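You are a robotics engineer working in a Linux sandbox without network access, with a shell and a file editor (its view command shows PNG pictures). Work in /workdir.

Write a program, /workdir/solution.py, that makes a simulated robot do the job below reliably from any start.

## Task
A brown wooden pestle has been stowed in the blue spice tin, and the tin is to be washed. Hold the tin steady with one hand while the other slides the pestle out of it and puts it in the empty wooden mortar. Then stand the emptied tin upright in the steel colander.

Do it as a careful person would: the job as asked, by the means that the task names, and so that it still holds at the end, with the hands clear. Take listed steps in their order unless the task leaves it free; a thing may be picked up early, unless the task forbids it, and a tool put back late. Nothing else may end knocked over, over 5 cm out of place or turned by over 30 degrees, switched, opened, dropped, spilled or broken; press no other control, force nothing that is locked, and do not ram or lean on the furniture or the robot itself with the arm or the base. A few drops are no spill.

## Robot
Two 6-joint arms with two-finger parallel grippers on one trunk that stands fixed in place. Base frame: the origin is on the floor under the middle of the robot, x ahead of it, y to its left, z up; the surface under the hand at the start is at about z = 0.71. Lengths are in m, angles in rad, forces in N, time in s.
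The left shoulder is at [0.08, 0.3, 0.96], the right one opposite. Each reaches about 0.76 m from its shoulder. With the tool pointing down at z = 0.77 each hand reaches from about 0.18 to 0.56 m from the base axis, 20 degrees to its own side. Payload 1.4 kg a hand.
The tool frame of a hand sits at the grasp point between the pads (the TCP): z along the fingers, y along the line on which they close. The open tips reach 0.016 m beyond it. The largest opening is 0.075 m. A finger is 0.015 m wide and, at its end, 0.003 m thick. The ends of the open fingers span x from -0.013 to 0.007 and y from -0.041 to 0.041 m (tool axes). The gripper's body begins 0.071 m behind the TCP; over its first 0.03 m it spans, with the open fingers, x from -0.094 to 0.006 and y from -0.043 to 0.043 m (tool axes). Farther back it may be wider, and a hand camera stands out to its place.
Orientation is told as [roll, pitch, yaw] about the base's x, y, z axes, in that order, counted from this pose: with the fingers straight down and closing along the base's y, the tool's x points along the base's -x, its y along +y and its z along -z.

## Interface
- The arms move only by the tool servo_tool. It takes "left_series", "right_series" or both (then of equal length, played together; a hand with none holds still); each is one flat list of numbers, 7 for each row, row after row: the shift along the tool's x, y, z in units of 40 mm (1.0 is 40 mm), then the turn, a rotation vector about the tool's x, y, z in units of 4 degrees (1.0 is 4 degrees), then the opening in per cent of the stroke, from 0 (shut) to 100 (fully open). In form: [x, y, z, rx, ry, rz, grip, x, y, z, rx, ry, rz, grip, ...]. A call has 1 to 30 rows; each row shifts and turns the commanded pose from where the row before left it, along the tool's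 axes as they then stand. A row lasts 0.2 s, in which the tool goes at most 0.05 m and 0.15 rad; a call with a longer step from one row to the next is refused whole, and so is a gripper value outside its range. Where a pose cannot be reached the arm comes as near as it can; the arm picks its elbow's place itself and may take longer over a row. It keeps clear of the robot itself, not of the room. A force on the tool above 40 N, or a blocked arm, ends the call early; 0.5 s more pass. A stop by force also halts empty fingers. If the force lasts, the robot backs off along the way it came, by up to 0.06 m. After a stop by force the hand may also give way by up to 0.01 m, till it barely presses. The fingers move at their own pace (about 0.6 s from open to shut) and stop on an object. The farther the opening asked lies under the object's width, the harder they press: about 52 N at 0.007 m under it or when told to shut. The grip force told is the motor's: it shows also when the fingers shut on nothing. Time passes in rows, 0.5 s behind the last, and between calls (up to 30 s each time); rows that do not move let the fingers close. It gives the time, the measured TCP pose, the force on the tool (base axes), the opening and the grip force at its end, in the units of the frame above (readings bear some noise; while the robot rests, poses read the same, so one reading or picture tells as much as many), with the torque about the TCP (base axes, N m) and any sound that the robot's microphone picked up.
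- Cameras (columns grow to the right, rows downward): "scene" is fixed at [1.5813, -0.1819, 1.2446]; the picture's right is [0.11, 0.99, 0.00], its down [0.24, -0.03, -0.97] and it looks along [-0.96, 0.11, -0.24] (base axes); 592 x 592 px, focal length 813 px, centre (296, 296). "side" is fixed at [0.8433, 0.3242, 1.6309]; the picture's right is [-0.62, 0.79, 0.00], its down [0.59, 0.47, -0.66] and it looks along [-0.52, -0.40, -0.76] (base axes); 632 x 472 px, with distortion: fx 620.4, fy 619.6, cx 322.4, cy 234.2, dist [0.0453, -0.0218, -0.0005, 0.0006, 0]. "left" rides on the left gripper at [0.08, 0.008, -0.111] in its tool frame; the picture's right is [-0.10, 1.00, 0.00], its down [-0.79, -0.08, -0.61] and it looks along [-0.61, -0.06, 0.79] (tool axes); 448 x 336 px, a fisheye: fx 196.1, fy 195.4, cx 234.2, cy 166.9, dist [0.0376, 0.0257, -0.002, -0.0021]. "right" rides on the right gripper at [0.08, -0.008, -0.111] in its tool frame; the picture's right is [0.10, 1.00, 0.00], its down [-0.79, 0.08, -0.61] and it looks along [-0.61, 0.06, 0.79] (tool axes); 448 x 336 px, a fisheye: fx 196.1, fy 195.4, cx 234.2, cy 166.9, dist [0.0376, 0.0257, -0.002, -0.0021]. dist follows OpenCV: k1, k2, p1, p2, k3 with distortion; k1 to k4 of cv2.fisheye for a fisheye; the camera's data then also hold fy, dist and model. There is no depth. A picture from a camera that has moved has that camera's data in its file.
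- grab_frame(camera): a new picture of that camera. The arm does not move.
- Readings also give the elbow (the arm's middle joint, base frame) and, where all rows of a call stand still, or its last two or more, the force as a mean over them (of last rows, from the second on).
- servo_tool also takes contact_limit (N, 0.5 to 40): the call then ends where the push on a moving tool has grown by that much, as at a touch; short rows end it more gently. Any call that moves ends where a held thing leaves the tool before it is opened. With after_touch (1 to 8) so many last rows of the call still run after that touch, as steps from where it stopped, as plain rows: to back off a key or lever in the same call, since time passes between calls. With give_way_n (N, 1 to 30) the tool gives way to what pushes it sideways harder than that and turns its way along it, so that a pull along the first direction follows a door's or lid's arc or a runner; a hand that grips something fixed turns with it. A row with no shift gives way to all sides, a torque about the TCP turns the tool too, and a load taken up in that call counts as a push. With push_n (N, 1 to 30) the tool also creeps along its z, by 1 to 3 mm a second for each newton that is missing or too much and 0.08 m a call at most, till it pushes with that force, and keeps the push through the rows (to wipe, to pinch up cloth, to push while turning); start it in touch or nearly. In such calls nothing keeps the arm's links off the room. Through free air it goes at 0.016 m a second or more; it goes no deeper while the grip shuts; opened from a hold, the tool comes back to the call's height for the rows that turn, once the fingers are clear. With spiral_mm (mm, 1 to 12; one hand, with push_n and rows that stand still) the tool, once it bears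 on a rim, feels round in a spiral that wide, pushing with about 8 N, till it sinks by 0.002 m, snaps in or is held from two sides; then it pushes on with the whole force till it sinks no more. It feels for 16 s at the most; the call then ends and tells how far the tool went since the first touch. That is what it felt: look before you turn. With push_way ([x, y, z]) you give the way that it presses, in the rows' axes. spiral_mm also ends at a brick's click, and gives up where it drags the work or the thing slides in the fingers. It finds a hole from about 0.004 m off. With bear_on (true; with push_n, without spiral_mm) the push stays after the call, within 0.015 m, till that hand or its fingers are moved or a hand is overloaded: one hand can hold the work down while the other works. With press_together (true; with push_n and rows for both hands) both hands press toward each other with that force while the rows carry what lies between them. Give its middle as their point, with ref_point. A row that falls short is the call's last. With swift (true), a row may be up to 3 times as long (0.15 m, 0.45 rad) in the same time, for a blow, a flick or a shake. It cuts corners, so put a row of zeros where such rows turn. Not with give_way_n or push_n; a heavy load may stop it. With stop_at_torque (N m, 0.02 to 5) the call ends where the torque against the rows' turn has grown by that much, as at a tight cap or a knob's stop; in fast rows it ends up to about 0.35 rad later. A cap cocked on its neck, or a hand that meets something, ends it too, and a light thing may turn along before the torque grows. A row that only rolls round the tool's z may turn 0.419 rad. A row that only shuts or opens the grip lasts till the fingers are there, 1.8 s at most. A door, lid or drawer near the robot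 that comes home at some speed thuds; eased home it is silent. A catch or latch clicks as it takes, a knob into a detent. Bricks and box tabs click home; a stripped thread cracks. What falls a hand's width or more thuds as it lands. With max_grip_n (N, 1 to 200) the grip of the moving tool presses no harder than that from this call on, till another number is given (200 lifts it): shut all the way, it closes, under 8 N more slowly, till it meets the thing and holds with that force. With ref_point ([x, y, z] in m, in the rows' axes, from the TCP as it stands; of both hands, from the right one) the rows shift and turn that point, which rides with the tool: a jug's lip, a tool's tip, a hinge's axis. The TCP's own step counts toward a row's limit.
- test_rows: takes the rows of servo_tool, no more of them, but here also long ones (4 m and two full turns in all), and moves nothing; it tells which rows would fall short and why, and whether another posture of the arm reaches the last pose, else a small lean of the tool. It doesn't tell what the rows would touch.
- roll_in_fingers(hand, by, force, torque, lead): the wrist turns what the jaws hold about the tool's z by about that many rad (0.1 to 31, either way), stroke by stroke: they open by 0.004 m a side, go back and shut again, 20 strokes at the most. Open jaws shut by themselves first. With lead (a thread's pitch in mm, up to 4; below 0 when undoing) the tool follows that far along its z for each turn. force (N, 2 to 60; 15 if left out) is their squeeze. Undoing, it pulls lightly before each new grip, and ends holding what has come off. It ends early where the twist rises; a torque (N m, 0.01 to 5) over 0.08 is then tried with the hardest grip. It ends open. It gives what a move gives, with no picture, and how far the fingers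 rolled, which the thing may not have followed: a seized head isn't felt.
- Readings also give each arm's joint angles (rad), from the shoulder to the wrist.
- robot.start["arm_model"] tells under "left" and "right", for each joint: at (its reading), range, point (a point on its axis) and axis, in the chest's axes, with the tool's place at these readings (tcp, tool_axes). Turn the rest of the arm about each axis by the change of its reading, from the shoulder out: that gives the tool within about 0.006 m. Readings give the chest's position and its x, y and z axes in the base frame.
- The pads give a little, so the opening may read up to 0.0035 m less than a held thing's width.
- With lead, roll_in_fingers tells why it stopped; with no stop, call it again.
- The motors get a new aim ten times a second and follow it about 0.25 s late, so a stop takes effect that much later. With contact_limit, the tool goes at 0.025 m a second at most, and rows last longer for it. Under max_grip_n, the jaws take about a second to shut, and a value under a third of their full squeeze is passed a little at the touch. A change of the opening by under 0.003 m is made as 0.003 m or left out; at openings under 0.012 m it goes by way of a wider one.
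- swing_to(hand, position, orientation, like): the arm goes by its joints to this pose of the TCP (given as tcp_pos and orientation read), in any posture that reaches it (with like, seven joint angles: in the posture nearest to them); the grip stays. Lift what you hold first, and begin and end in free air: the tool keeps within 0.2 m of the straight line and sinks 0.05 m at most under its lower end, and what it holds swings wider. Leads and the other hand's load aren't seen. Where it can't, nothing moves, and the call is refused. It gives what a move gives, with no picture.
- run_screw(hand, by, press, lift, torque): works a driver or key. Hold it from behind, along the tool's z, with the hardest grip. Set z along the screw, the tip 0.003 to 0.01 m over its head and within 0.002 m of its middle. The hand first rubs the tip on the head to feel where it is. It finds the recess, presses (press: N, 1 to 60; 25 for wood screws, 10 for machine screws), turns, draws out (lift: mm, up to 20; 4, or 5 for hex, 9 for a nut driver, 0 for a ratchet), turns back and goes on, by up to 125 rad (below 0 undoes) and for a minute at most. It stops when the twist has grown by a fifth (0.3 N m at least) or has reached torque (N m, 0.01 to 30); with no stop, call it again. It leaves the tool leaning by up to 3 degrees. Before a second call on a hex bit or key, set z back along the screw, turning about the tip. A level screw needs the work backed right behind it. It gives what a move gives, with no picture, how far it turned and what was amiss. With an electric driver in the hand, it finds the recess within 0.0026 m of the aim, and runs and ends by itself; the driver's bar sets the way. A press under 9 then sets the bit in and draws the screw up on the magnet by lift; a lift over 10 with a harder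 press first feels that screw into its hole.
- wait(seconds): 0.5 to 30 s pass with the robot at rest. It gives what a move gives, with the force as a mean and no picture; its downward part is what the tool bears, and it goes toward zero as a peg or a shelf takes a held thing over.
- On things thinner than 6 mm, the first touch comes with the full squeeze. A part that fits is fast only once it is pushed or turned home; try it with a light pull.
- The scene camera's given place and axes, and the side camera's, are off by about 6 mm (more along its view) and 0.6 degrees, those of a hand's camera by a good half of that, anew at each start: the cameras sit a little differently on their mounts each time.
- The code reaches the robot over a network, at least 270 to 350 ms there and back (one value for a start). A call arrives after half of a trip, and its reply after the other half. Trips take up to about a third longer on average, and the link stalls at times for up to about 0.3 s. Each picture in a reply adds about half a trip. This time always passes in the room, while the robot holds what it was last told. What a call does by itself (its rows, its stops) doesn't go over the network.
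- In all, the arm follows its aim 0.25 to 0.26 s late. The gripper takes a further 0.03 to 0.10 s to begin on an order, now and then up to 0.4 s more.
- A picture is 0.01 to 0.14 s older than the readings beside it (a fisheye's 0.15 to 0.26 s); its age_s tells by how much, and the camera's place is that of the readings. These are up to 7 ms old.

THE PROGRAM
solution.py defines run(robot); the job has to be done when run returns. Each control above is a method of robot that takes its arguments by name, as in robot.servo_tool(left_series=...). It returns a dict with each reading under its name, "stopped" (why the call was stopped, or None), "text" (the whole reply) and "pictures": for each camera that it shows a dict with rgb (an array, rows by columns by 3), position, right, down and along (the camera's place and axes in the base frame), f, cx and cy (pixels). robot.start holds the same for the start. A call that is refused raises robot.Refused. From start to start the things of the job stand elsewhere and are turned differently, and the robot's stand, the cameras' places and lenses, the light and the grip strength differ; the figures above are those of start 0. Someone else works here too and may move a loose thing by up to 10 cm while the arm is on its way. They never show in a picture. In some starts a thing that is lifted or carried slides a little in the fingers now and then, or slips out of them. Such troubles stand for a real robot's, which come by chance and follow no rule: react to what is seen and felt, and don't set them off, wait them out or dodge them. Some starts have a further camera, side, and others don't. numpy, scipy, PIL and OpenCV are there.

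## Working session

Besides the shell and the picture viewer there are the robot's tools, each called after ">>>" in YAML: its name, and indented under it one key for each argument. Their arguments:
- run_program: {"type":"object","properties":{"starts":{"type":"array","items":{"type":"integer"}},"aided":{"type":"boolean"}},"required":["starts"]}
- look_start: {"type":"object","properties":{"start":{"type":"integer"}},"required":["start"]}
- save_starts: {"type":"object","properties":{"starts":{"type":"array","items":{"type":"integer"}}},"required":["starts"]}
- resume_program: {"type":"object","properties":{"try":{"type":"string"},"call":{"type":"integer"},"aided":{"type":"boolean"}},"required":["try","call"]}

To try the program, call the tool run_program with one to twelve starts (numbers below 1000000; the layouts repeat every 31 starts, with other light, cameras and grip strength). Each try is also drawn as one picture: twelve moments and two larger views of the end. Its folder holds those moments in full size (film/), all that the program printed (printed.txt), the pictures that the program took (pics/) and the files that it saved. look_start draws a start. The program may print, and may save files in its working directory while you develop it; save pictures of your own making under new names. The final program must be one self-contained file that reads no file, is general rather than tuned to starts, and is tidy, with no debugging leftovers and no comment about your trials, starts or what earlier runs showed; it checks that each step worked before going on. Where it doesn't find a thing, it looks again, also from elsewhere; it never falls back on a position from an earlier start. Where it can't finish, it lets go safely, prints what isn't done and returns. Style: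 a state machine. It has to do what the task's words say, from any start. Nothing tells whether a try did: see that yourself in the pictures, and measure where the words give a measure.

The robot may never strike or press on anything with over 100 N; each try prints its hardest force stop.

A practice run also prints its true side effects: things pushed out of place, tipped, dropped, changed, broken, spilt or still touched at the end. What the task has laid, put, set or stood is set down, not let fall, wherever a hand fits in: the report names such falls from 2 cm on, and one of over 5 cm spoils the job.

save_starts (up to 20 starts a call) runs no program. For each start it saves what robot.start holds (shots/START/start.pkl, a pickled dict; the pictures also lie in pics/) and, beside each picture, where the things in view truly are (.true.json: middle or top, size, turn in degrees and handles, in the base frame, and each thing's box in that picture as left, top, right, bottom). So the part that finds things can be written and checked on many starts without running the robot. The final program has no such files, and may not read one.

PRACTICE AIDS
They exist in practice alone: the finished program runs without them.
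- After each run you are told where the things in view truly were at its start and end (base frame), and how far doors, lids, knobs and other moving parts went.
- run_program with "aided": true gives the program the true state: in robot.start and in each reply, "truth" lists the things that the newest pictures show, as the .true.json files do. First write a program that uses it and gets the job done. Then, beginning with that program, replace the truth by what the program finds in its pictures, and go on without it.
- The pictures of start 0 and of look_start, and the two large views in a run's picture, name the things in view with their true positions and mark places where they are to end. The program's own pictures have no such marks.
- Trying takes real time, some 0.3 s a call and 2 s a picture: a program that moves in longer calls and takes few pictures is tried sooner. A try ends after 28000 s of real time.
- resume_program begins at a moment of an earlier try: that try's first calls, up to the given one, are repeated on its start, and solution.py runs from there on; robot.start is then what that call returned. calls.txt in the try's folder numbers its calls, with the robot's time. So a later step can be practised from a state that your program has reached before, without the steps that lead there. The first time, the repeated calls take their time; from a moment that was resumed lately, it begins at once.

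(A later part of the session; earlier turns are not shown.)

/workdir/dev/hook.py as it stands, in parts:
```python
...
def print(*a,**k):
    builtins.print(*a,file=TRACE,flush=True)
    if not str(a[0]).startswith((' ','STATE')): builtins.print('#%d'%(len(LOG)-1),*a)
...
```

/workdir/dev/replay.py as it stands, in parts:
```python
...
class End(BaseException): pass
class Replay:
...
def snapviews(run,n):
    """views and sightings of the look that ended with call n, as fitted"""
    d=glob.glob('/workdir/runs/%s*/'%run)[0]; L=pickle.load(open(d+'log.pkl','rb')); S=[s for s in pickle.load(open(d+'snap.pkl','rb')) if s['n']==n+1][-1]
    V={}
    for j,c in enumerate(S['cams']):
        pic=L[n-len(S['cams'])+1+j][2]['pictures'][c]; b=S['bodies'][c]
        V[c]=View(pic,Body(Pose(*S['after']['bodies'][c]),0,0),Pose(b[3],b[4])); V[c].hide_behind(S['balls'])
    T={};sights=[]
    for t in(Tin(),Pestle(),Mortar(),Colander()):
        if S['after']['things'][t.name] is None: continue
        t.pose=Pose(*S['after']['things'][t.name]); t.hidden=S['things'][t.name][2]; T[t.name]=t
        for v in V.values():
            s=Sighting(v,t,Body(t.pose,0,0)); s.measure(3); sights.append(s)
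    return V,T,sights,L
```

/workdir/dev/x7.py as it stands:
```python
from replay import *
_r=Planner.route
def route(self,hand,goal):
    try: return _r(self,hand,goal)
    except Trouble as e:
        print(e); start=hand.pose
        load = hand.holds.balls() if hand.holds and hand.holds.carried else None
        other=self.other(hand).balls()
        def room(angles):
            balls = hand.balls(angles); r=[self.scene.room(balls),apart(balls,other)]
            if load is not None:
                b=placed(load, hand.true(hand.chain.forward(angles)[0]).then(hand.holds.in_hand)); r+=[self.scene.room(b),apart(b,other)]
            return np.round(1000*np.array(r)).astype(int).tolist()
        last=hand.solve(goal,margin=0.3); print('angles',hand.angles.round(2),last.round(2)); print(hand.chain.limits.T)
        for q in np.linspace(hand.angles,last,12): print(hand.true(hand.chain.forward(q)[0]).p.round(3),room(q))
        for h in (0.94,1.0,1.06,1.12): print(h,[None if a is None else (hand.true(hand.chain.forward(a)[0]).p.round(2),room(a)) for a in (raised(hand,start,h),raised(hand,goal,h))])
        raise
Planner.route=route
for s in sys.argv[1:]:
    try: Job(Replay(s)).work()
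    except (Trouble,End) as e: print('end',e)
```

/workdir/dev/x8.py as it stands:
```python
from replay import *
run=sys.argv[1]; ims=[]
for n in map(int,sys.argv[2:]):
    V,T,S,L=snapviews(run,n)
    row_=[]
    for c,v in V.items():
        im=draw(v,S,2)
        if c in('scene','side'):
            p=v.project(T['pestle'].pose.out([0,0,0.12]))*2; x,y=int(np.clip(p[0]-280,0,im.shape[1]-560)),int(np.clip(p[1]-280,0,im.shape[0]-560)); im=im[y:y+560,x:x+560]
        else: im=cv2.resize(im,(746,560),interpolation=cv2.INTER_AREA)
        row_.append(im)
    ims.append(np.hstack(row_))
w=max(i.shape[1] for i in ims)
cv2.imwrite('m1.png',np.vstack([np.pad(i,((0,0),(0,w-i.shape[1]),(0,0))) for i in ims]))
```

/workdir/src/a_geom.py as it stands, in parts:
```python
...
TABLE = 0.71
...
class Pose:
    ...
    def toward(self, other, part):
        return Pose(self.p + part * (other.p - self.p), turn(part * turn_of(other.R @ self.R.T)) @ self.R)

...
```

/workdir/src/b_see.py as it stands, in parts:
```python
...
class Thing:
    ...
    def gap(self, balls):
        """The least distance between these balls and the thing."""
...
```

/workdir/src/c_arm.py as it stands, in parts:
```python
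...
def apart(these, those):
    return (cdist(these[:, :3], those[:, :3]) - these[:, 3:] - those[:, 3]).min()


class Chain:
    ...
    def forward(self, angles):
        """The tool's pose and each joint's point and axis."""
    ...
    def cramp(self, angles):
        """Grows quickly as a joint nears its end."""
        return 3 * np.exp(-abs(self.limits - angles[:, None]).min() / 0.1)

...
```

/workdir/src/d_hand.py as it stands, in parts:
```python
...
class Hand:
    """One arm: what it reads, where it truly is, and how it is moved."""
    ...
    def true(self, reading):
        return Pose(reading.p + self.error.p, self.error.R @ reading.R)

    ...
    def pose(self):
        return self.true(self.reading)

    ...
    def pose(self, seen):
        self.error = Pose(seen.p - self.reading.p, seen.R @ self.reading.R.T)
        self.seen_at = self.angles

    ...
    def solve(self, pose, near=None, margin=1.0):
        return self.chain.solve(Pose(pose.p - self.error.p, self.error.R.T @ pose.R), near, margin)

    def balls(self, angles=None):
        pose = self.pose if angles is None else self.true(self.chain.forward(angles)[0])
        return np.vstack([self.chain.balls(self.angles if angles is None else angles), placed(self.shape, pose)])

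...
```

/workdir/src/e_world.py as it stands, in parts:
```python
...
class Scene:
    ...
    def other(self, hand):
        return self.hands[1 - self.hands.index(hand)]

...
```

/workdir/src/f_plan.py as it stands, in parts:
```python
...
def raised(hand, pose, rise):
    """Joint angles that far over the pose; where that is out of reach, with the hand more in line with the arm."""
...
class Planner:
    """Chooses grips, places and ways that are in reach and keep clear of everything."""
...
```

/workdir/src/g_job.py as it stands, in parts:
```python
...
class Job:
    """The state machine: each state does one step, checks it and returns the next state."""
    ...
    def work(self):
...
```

```bash
cd /workdir/dev; cat > tr.py <<'E'
from replay import *
for run in sys.argv[1:]:
    L=pickle.load(open(glob.glob('/workdir/runs/%s/log.pkl'%run)[0],'rb')); last={}
    print('==',run)
    for i,(n,k,r) in enumerate(L):
        for t in r.get('truth') or []:
            if t['name'] in('colander','wooden mortar','tin lid') or 'jar' in t['name'] and 'lid' not in t['name'] or 'fish' in t['name']:
                c=np.array(t['centre'])
                if t['name'] in last and np.linalg.norm(c-last[t['name']])>0.0025: print(i,n,'t',r.get('clock'),t['name'],last[t['name']],'->',c,'L',r['left_tcp_pos'],'R',r['right_tcp_pos'])
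                if t['name'] not in last or np.linalg.norm(c-last[t['name']])>0.0025: last[t['name']]=c
E
python tr.py $(cd ../runs; ls -d 012_*)
```

```text
== 012_start11
== 012_start13
== 012_start16
50 servo_tool t 88.1 colander [0.583 0.078 0.772] -> [0.543 0.115 0.772] L [0.2955, 0.3252, 1.0536] R [0.5161, -0.1846, 0.8686]
== 012_start17
== 012_start2
== 012_start21
== 012_start22
== 012_start4
== 012_start5
== 012_start7
89 servo_tool t 130.4 colander [0.499 0.331 0.772] -> [0.48  0.374 0.775] L [0.5792, 0.1518, 0.8319] R [0.2828, -0.3199, 1.0746]
90 servo_tool t 136.6 colander [0.48  0.374 0.775] -> [0.486 0.369 0.772] L [0.2984, 0.3165, 1.061] R [0.2826, -0.3198, 1.0749]
== 012_start8
== 012_start9
```

View /workdir/runs/012_start5/film.png

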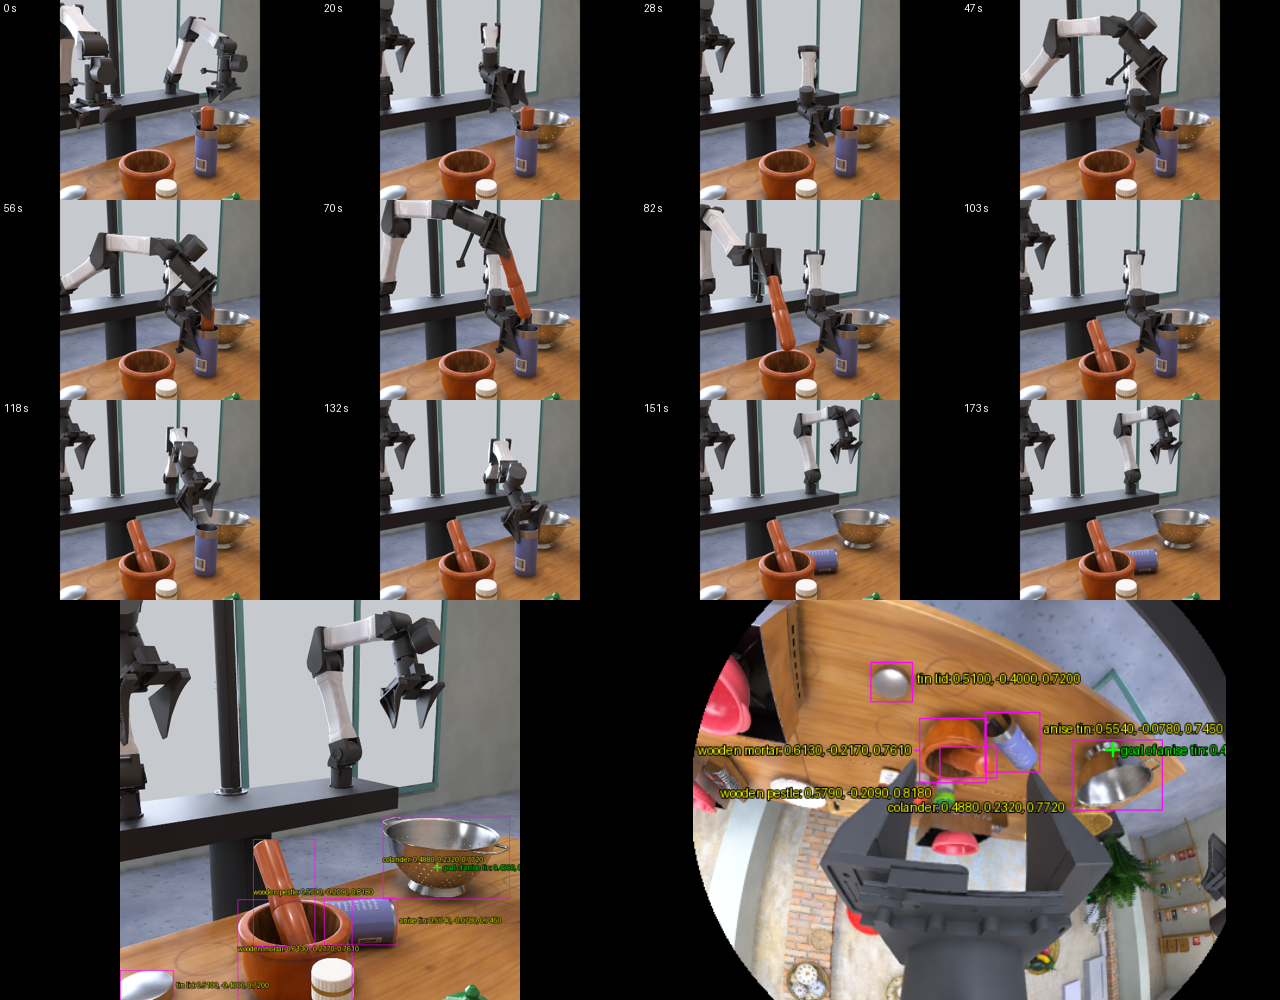

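```bash
cd /workdir/dev; python - <<'E'
from replay import *
L=Replay('012_start5').L
for i in (103,107,111):
    n,k,r=L[i]; print(i,n,{a:(b if not isinstance(b,list) else len(b)//7) for a,b in k.items()}); print(r['text'][:900]); print([ (t['name'],t['centre'],t['tilt']) for t in r['truth'] if 'tin' in t['name']])
E
cut -c1-290 ../runs/012_start7/trace.txt | sed -n '/STATE take_tin/,+14p' | head -20; python x7.py 012_start7 2>&1 | head -40
```

```text
103 servo_tool {'left_series': 3, 'max_grip_n': 20}
clock: 131.6
left_tcp_pos: [0.627, -0.002, 0.8455]
left_orientation: [-0.021, -0.857, -0.19]
left_wrist_force: [-1.2, 1.7, 1.3]
left_mean force: [-2.95, 1.02, 1.28]
left_torque: [0.03, 0.02, 0.04]
left_grip_width: 0.0715
left_grasp_force: 16.4
left_joint angles: [0.536, 1.045, 0.0, 0.984, 0.281, 1.808, 0.23]
left_elbow: [0.2738, 0.173, 1.0921]
right_tcp_pos: [0.3057, -0.3168, 1.0609]
right_orientation: [0.117, -0.427, 0.227]
right_wrist_force: [-0.5, 0.3, -1.2]
right_mean force: [-0.42, 1.09, -1.26]
right_torque: [-0.06, -0.02, -0.04]
right_grip_width: 0.075
right_grasp_force: 0.1
right_joint angles: [-0.187, -0.222, 0.0, 1.703, 1.309, 1.295, -0.391]
right_elbow: [0.023, -0.2928, 1.218]
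left joints allow a turn about the tool's z of: [2.269, -1.745]
chest position: [0.0001, -0.0001, 0.9599]
chest axes: [[1.0, 0.0, 0.0], [0.0, 1.0, 0.0], [0.0, 0.0, 1.0]]
[('anise tin', [0.628, 0.001, 0.79], 0), ('tin lid', [0.51, -0.4, 0.72], 0)]
107 servo_tool {'left_series': 4}
clock: 134.9
left_tcp_pos: [0.6215, 0.0019, 0.8659]
left_orientation: [-0.002, -0.818, -0.204]
left_wrist_force: [6.6, -4.2, -2.0]
left_torque: [-0.02, -0.04, 0.02]
left_grip_width: 0.0715
left_grasp_force: 16.4
left_joint angles: [0.534, 1.026, 0.0, 0.916, 0.408, 1.808, 0.23]
left_elbow: [0.2719, 0.175, 1.0969]
right_tcp_pos: [0.3057, -0.3169, 1.061]
right_orientation: [0.117, -0.427, 0.227]
right_wrist_force: [-1.0, 0.5, -1.7]
right_torque: [-0.02, -0.04, -0.02]
right_grip_width: 0.075
right_grasp_force: 0.0
right_joint angles: [-0.187, -0.222, 0.0, 1.703, 1.309, 1.295, -0.391]
right_elbow: [0.023, -0.2928, 1.218]
left joints allow a turn about the tool's z of: [2.269, -1.745]
chest position: [0.0001, -0.0001, 0.9599]
chest axes: [[1.0, 0.0, 0.0], [0.0, 1.0, 0.0], [0.0, 0.0, 1.0]]
[('anise tin', [0.621, 0.006, 0.809], 2), ('tin lid', [0.51, -0.4, 0.72], 0)]
111 servo_tool {'left_series': 30}
clock: 141.9
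left_tcp_pos: [0.5958, 0.0453, 1.0266]
left_orientation: [-0.039, -0.958, -0.241]
left_wrist_force: [-2.7, 1.4, -0.4]
left_torque: [-0.02, 0.01, -0.01]
left_grip_width: 0.0414
left_grasp_force: 0.0
left_joint angles: [0.476, 0.616, 0.0, 1.093, 0.482, 1.724, 0.136]
left_elbow: [0.2132, 0.221, 1.175]
right_tcp_pos: [0.3056, -0.3168, 1.0612]
right_orientation: [0.115, -0.428, 0.227]
right_wrist_force: [0.5, 0.2, 0.0]
right_torque: [0.0, -0.02, -0.01]
right_grip_width: 0.075
right_grasp_force: 0.0
right_joint angles: [-0.187, -0.222, 0.0, 1.703, 1.309, 1.297, -0.389]
right_elbow: [0.023, -0.2928, 1.218]
left joints allow a turn about the tool's z of: [2.094, -1.92]
chest position: [0.0001, -0.0001, 0.9599]
chest axes: [[1.0, 0.0, 0.0], [0.0, 1.0, 0.0], [0.0, 0.0, 1.0]]
stopped in row 11 (left hand): the held thing left the tool; the commanded pose is now the measured one
[('anise tin', [0.56, -0.081, 0.745], 90), ('tin lid', [0.51, -0.4, 0.72], 0)]
STATE take_tin #84 cpu 23
  #86 l n6 at [0.617 0.057 0.803] miss [ 4.   2.1 -2.6] [-0.1  0.3 -0.5] F [6.3, -1.7, -3.1] w 0.0751 
 take tin left h 0.125 az -30 pitch 45 cost 0.09
take_tin: the left hand has no free way to [0.6  0.02 0.89]
STATE recover #87 cpu 24
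  #88 l n6 at [0.596 0.106 0.815] miss [-0.2 -3.6  1.3] [0.2 0.  0.1] F [2.1, -1.2, -3.9] w 0.0751 
recover: the left hand has no free way to [0.3  0.32 1.05]
STATE recover #88 cpu 25
  #89 l n6 at [0.579 0.157 0.825] miss [ 2.   0.4 -0.5] [ 0.1 -0.1  0. ] F [5.5, -2.1, -4.9] w 0.0751 
  #90 l n22 at [0.298 0.322 1.054] miss [ 0.3  1.6 -4.8] [-0.4 -1.4  0.4] F [1.6, 0.3, 1.5] w 0.0751 
STATE survey #90 cpu 26
  #94 look mor 0.68 e[4, 5, 0] | col 0.61 e[1, -1, -2] | tin 0.59 e[0, 3, 0] t0/0 | pes 0.52 e[6, 3, -7] t48/49 l[6, 0, -9][-0.8, 0.6, -0.1] r[13, 13, -20][0.8, 2.1, 4.5]
STATE take_tin #94 cpu 28
 take tin left h 0.125 az -10 pitch 45 cost 0.10
  #96 l n21 at [0.597 0.008 0.887] miss [5.3 1.3 3.7] [-0.3  1.1 -0.6] F [-13.2, 6.9, -1.9] w 0.0751 
the left hand has no free way to [0.6  0.02 0.89]
Traceback (most recent call last):
  File "/workdir/dev/x7.py", line 4, in route
    try: return _r(self,hand,goal)
                ~~^^^^^^^^^^^^^^^^
  File "/workdir/src/f_plan.py", line 268, in route
    raise Trouble(f"the {hand.name} hand has no free way to {np.round(goal.p, 2)}")
lib.Trouble: the left hand has no free way to [0.6  0.02 0.89]

During handling of the above exception, another exception occurred:

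Traceback (most recent call last):
  File "/workdir/dev/x7.py", line 20, in <module>
    try: Job(Replay(s)).work()
         ~~~~~~~~~~~~~~~~~~~^^
  File "/workdir/src/g_job.py", line 28, in work
    state = state()
  File "/workdir/src/g_job.py", line 211, in take_tin
    self.take(carry)
    ~~~~~~~~~^^^^^^^
  File "/workdir/src/g_job.py", line 64, in take
    self.travel(hand, grip.pose(grip.STANDOFF, grip.perch))
    ~~~~~~~~~~~^^^^^^^^^^^^^^^^^^^^^^^^^^^^^^^^^^^^^^^^^^^^
  File "/workdir/src/g_job.py", line 53, in travel
    self.run_along(hand, self.plan.route(hand, goal))
                         ~~~~~~~~~~~~~~~^^^^^^^^^^^^
  File "/workdir/dev/x7.py", line 8, in route
    other=self.other(hand).balls()
          ^^^^^^^^^^
AttributeError: 'Planner' object has no attribute 'other'
```

```bash
cd /workdir/dev; cat > x7.py <<'E'
from replay import *
_r=Planner.route
def route(self,hand,goal):
    try: return _r(self,hand,goal)
    except Trouble as e:
        print(e); S=self.scene
        def room(q):
            b=hand.balls(q); return {t.name[:3]:int(1000*t.gap(b)) for t in S.things if not t.carried},int(1000*((b[:,2]-b[:,3]).min()-TABLE)),int(1000*apart(b,S.other(hand).balls()))
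        last=hand.solve(goal,margin=0.3); print('start',hand.pose.p.round(3),room(hand.angles),'end',room(last))
        for rise in (0.04,0.13):
            q=raised(hand,hand.pose,rise)
            if q is not None: print(rise,[ (hand.true(hand.chain.forward(a)[0]).p.round(3).tolist(),room(a)) for a in np.linspace(hand.angles,q,5)[1:]])
        raise End()
Planner.route=route
for s in sys.argv[1:]:
    try: Job(Replay(s)).work()
    except (Trouble,End) as e: print('end',e)
E
python x7.py 012_start7; python x8.py 012_start5 122;  grep -B6 -A3 "cannot reach" ../runs/012_start{4,8}/trace.txt | cut -c18-290
```

```text
the left hand has no free way to [0.6  0.02 0.89]
start [0.617 0.057 0.803] ({'mor': 156, 'col': 14, 'tin': 20, 'pes': 158}, 17, 443) end ({'mor': 135, 'col': 101, 'tin': 16, 'pes': 103}, 168, 317)
0.04 [([0.618, 0.057, 0.813], ({'mor': 157, 'col': 22, 'tin': 20, 'pes': 156}, 27, 440)), ([0.618, 0.057, 0.823], ({'mor': 158, 'col': 20, 'tin': 20, 'pes': 154}, 37, 437)), ([0.617, 0.057, 0.833], ({'mor': 160, 'col': 18, 'tin': 20, 'pes': 152}, 47, 434)), ([0.617, 0.057, 0.843], ({'mor': 161, 'col': 15, 'tin': 21, 'pes': 150}, 57, 431))]
0.13 [([0.621, 0.057, 0.835], ({'mor': 160, 'col': 19, 'tin': 17, 'pes': 153}, 49, 435)), ([0.622, 0.056, 0.868], ({'mor': 169, 'col': 10, 'tin': 16, 'pes': 151}, 81, 422)), ([0.621, 0.057, 0.9], ({'mor': 181, 'col': 0, 'tin': 31, 'pes': 152}, 114, 409)), ([0.617, 0.057, 0.933], ({'mor': 198, 'col': 24, 'tin': 60, 'pes': 158}, 147, 398))]
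end 
4/trace.txt-  #64 r n2 at [ 0.509 -0.239  1.018] miss [-1.2  0.4  0.2] [ 0.2 -0.2 -0.2] F [3.4, 3.4, -1.9] w 0.0407 
4/trace.txt-  #67 look mor 0.69 e[4, 5, 1] | col 0.65 e[3, -1, -2] | tin 0.61 e[3, 1, 0] t0/0 | pes 0.78 e[-2, 1, -3] t38/38 ih[-5, -6, 209] r[-4, 2, -14][-3.1, 0.3, 1.3]
4/trace.txt-  #68 r n6 at [ 0.511 -0.237  0.962] miss [-1.7  3.3  1.2] [-0.2  0.   0.2] F [1.5, 0.9, -0.2] w 0.0405 
4/trace.txt-  #71 look mor 0.64 e[4, 5, 1] | col 0.65 e[3, -1, -2] | tin 0.61 e[3, 1, 0] t0/0 | pes 0.67 e[2, 2, -4] t31/30 ih[-3, -4, 210] r[-2, 2, -13][-3.4, -0.9, 1.4]
4/trace.txt-  #72 r n5 at [ 0.513 -0.24   0.923] miss [-0.5  0.5  3.8] [ 0.8 -0.  -0. ] F [-0.4, -1.7, 2.0] w 0.0405 
4/trace.txt-  #75 look mor 0.62 e[4, 5, 1] | col 0.65 e[3, -1, -2] | tin 0.61 e[3, 1, 0] t0/0 | pes 0.66 e[1, -2, -9] t37/37 ih[-4, -6, 210] r[-1, -3, -18][-3.6, -0.8, 1.4]
4/trace.txt:place_pestle: the right hand cannot reach [ 0.51 -0.24  0.89]
4/trace.txt-STATE recover #75 cpu 21
4/trace.txt-STATE survey #75 cpu 21
4/trace.txt-  #79 look mor 0.64 e[3, 3, 0] | col 0.61 e[2, -2, -2] | tin 0.65 e[3, 1, 0] t0/0 | pes 0.67 e[5, 0, -8] t36/37 ih[-6, -9, 209] l[4, 2, 2][-1.0, 1.1, -1.4] r[1, 0, -18][-3.6, -0.7, 1.5]

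8/trace.txt-  #48 r n3 at [ 0.621 -0.127  0.936] miss [-0.7 -0.2 -1.9] [-0.2 -0.2 -0.3] F [5.0, 0.0, 2.0] w 0.065 
8/trace.txt-  #51 look mor 0.59 e[-3, -3, 0] | col 0.46 e[-4, -8, -2] | tin 0.56 e[-4, -5, 0] t0/0 | pes 0.50 e[-2, -4, -5] t1/0 r[-7, -1, 4][-1.5, -4.8, 2.2]
8/trace.txt-  #52 r n3 at [ 0.629 -0.111  0.911] miss [4.7 3.9 1.5] [-0.6  1.2  0.5] F [-2.3, -0.7, 0.4] w 0.065 
8/trace.txt-  #55 look mor 0.57 e[-3, -3, 0] | col 0.44 e[-4, -8, -2] | tin 0.57 e[-4, -5, 0] t0/0 | pes 0.48 e[-2, -3, -5] t1/0 r[-8, -2, 3][-1.5, -4.8, 2.2]
8/trace.txt-  #56 r n1 at [ 0.635 -0.11   0.91 ] miss [ 2.9 -0.6  5.4] [-0.1 -0.1  0.3] F [8.2, 0.6, 0.8] w 0.065 
8/trace.txt-  #59 look mor 0.54 e[-4, -3, 0] | col 0.43 e[-4, -8, -2] | tin 0.57 e[-4, -5, 0] t0/0 | pes 0.49 e[-2, -3, -4] t1/0 r[-12, -1, 3][-1.5, -4.9, 2.2]
8/trace.txt:grip_pestle: the right hand cannot reach [ 0.63 -0.11  0.92]
8/trace.txt-STATE recover #59 cpu 15
8/trace.txt-  #61 r n6 at [ 0.615 -0.135  0.953] miss [-7.6 -2.7  3.1] [ 0.9 -1.5 -1. ] F [-3.2, 0.1, -4.1] w 0.0748 
8/trace.txt-  #62 r n21 at [ 0.294 -0.324  1.059] miss [  2.2  -2.1 -10.6] [-0.2  0.9 -0. ] F [0.7, 1.0, -1.3] w 0.075 Traceback (most recent call last):
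  File "/workdir/dev/x8.py", line 4, in <module>
    V,T,S,L=snapviews(run,n)
            ~~~~~~~~~^^^^^^^
  File "/workdir/dev/replay.py", line 32, in snapviews
    s=Sighting(v,t,Body(t.pose,0,0)); s.measure(3); sights.append(s)
TypeError: Sighting.__init__() missing 1 required positional argument: 'slack'
```

```bash
cd /workdir/dev; sed -i 's/Body(t.pose,0,0)); s.measure/Body(t.pose,0,0),0.01); s.measure/; s/for t in(Tin(),Pestle(),Mortar(),Colander())/for t in(Mortar(),Colander(),Tin(),Pestle())/' replay.py; cat > x9.py <<'E'
from replay import *
_l=Hand.line
def line(self,goals,pace):
    try: return _l(self,goals,pace)
    except Trouble as e:
        print(e,self.angles.round(2),'cramp',self.chain.cramp(self.angles)); print(self.chain.limits.T.round(2))
        for p in np.linspace(0,1,8):
            g=self.pose.toward(goals[0],p); q=self.solve(g,self.angles,-1.0)
            print(g.p.round(3),None if q is None else q.round(2))
        raise End()
Hand.line=line
for s in sys.argv[1:]:
    try: Job(Replay(s)).work()
    except (Trouble,End) as e: print('end',e)
E
python x9.py 012_start4 012_start8; grep "place pes" ../runs/012_start4/trace.txt; sed -i "s/T\['pestle'\].pose.out(\[0,0,0.12\])/T[os.environ.get('T','pestle')].pose.out([0,0,0.1])/; 1a import os" x8.py; T=tin python x8.py 012_start5 122; python -c "
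import cv2,numpy as np
im=cv2.imread('m1.png'); cv2.imwrite('m1.png',np.vstack([np.pad(im[:,:1120],((0,0),(0,372),(0,0))),im[:,1120:]]))"
```

```text
the right hand cannot reach [ 0.51 -0.24  0.89] [ 0.44  0.53  2.37 -1.42  2.58 -0.04] cramp 0.9605130489053277
[[-2.58 -1.54  0.03 -1.54  0.03 -2.06]
 [ 3.02  2.06  3.05  1.54  3.11  2.06]]
[ 0.514 -0.246  0.918] [ 0.44  0.53  2.37 -1.42  2.58 -0.04]
[ 0.513 -0.245  0.914] [ 0.44  0.55  2.37 -1.44  2.58 -0.04]
[ 0.512 -0.244  0.91 ] [ 0.44  0.56  2.37 -1.47  2.58 -0.04]
[ 0.511 -0.243  0.906] [ 0.45  0.58  2.37 -1.49  2.58 -0.04]
[ 0.51  -0.242  0.902] [ 0.45  0.6   2.38 -1.51  2.58 -0.05]
[ 0.51  -0.241  0.898] [ 0.45  0.62  2.38 -1.53  2.58 -0.05]
[ 0.509 -0.24   0.894] [ 0.46  0.63  2.38 -1.56  2.58 -0.05]
[ 0.508 -0.239  0.89 ] [ 0.46  0.65  2.38 -1.58  2.58 -0.05]
end 
the right hand cannot reach [ 0.63 -0.11  0.92] [ 0.22  1.17  0.42  0.93  1.12 -0.42] cramp 0.06442279741853102
[[-2.58 -1.54  0.03 -1.54  0.03 -2.06]
 [ 3.02  2.06  3.05  1.54  3.11  2.06]]
[ 0.632 -0.11   0.91 ] [ 0.22  1.17  0.42  0.93  1.11 -0.42]
[ 0.633 -0.11   0.911] [ 0.22  1.18  0.4   0.94  1.12 -0.42]
[ 0.633 -0.11   0.912] [ 0.22  1.2   0.36  0.96  1.12 -0.43]
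[ 0.633 -0.11   0.913] [ 0.22  1.21  0.32  0.98  1.12 -0.43]
[ 0.634 -0.111  0.914] None
[ 0.634 -0.111  0.915] None
[ 0.634 -0.111  0.915] None
[ 0.635 -0.111  0.916] None
end 
 place pestle [ 0.02  -0.011  0.031] az -30 lean 150 cost 0.03
 place pestle [0.008 0.022 0.031] az 10 lean -110 cost 0.07
```

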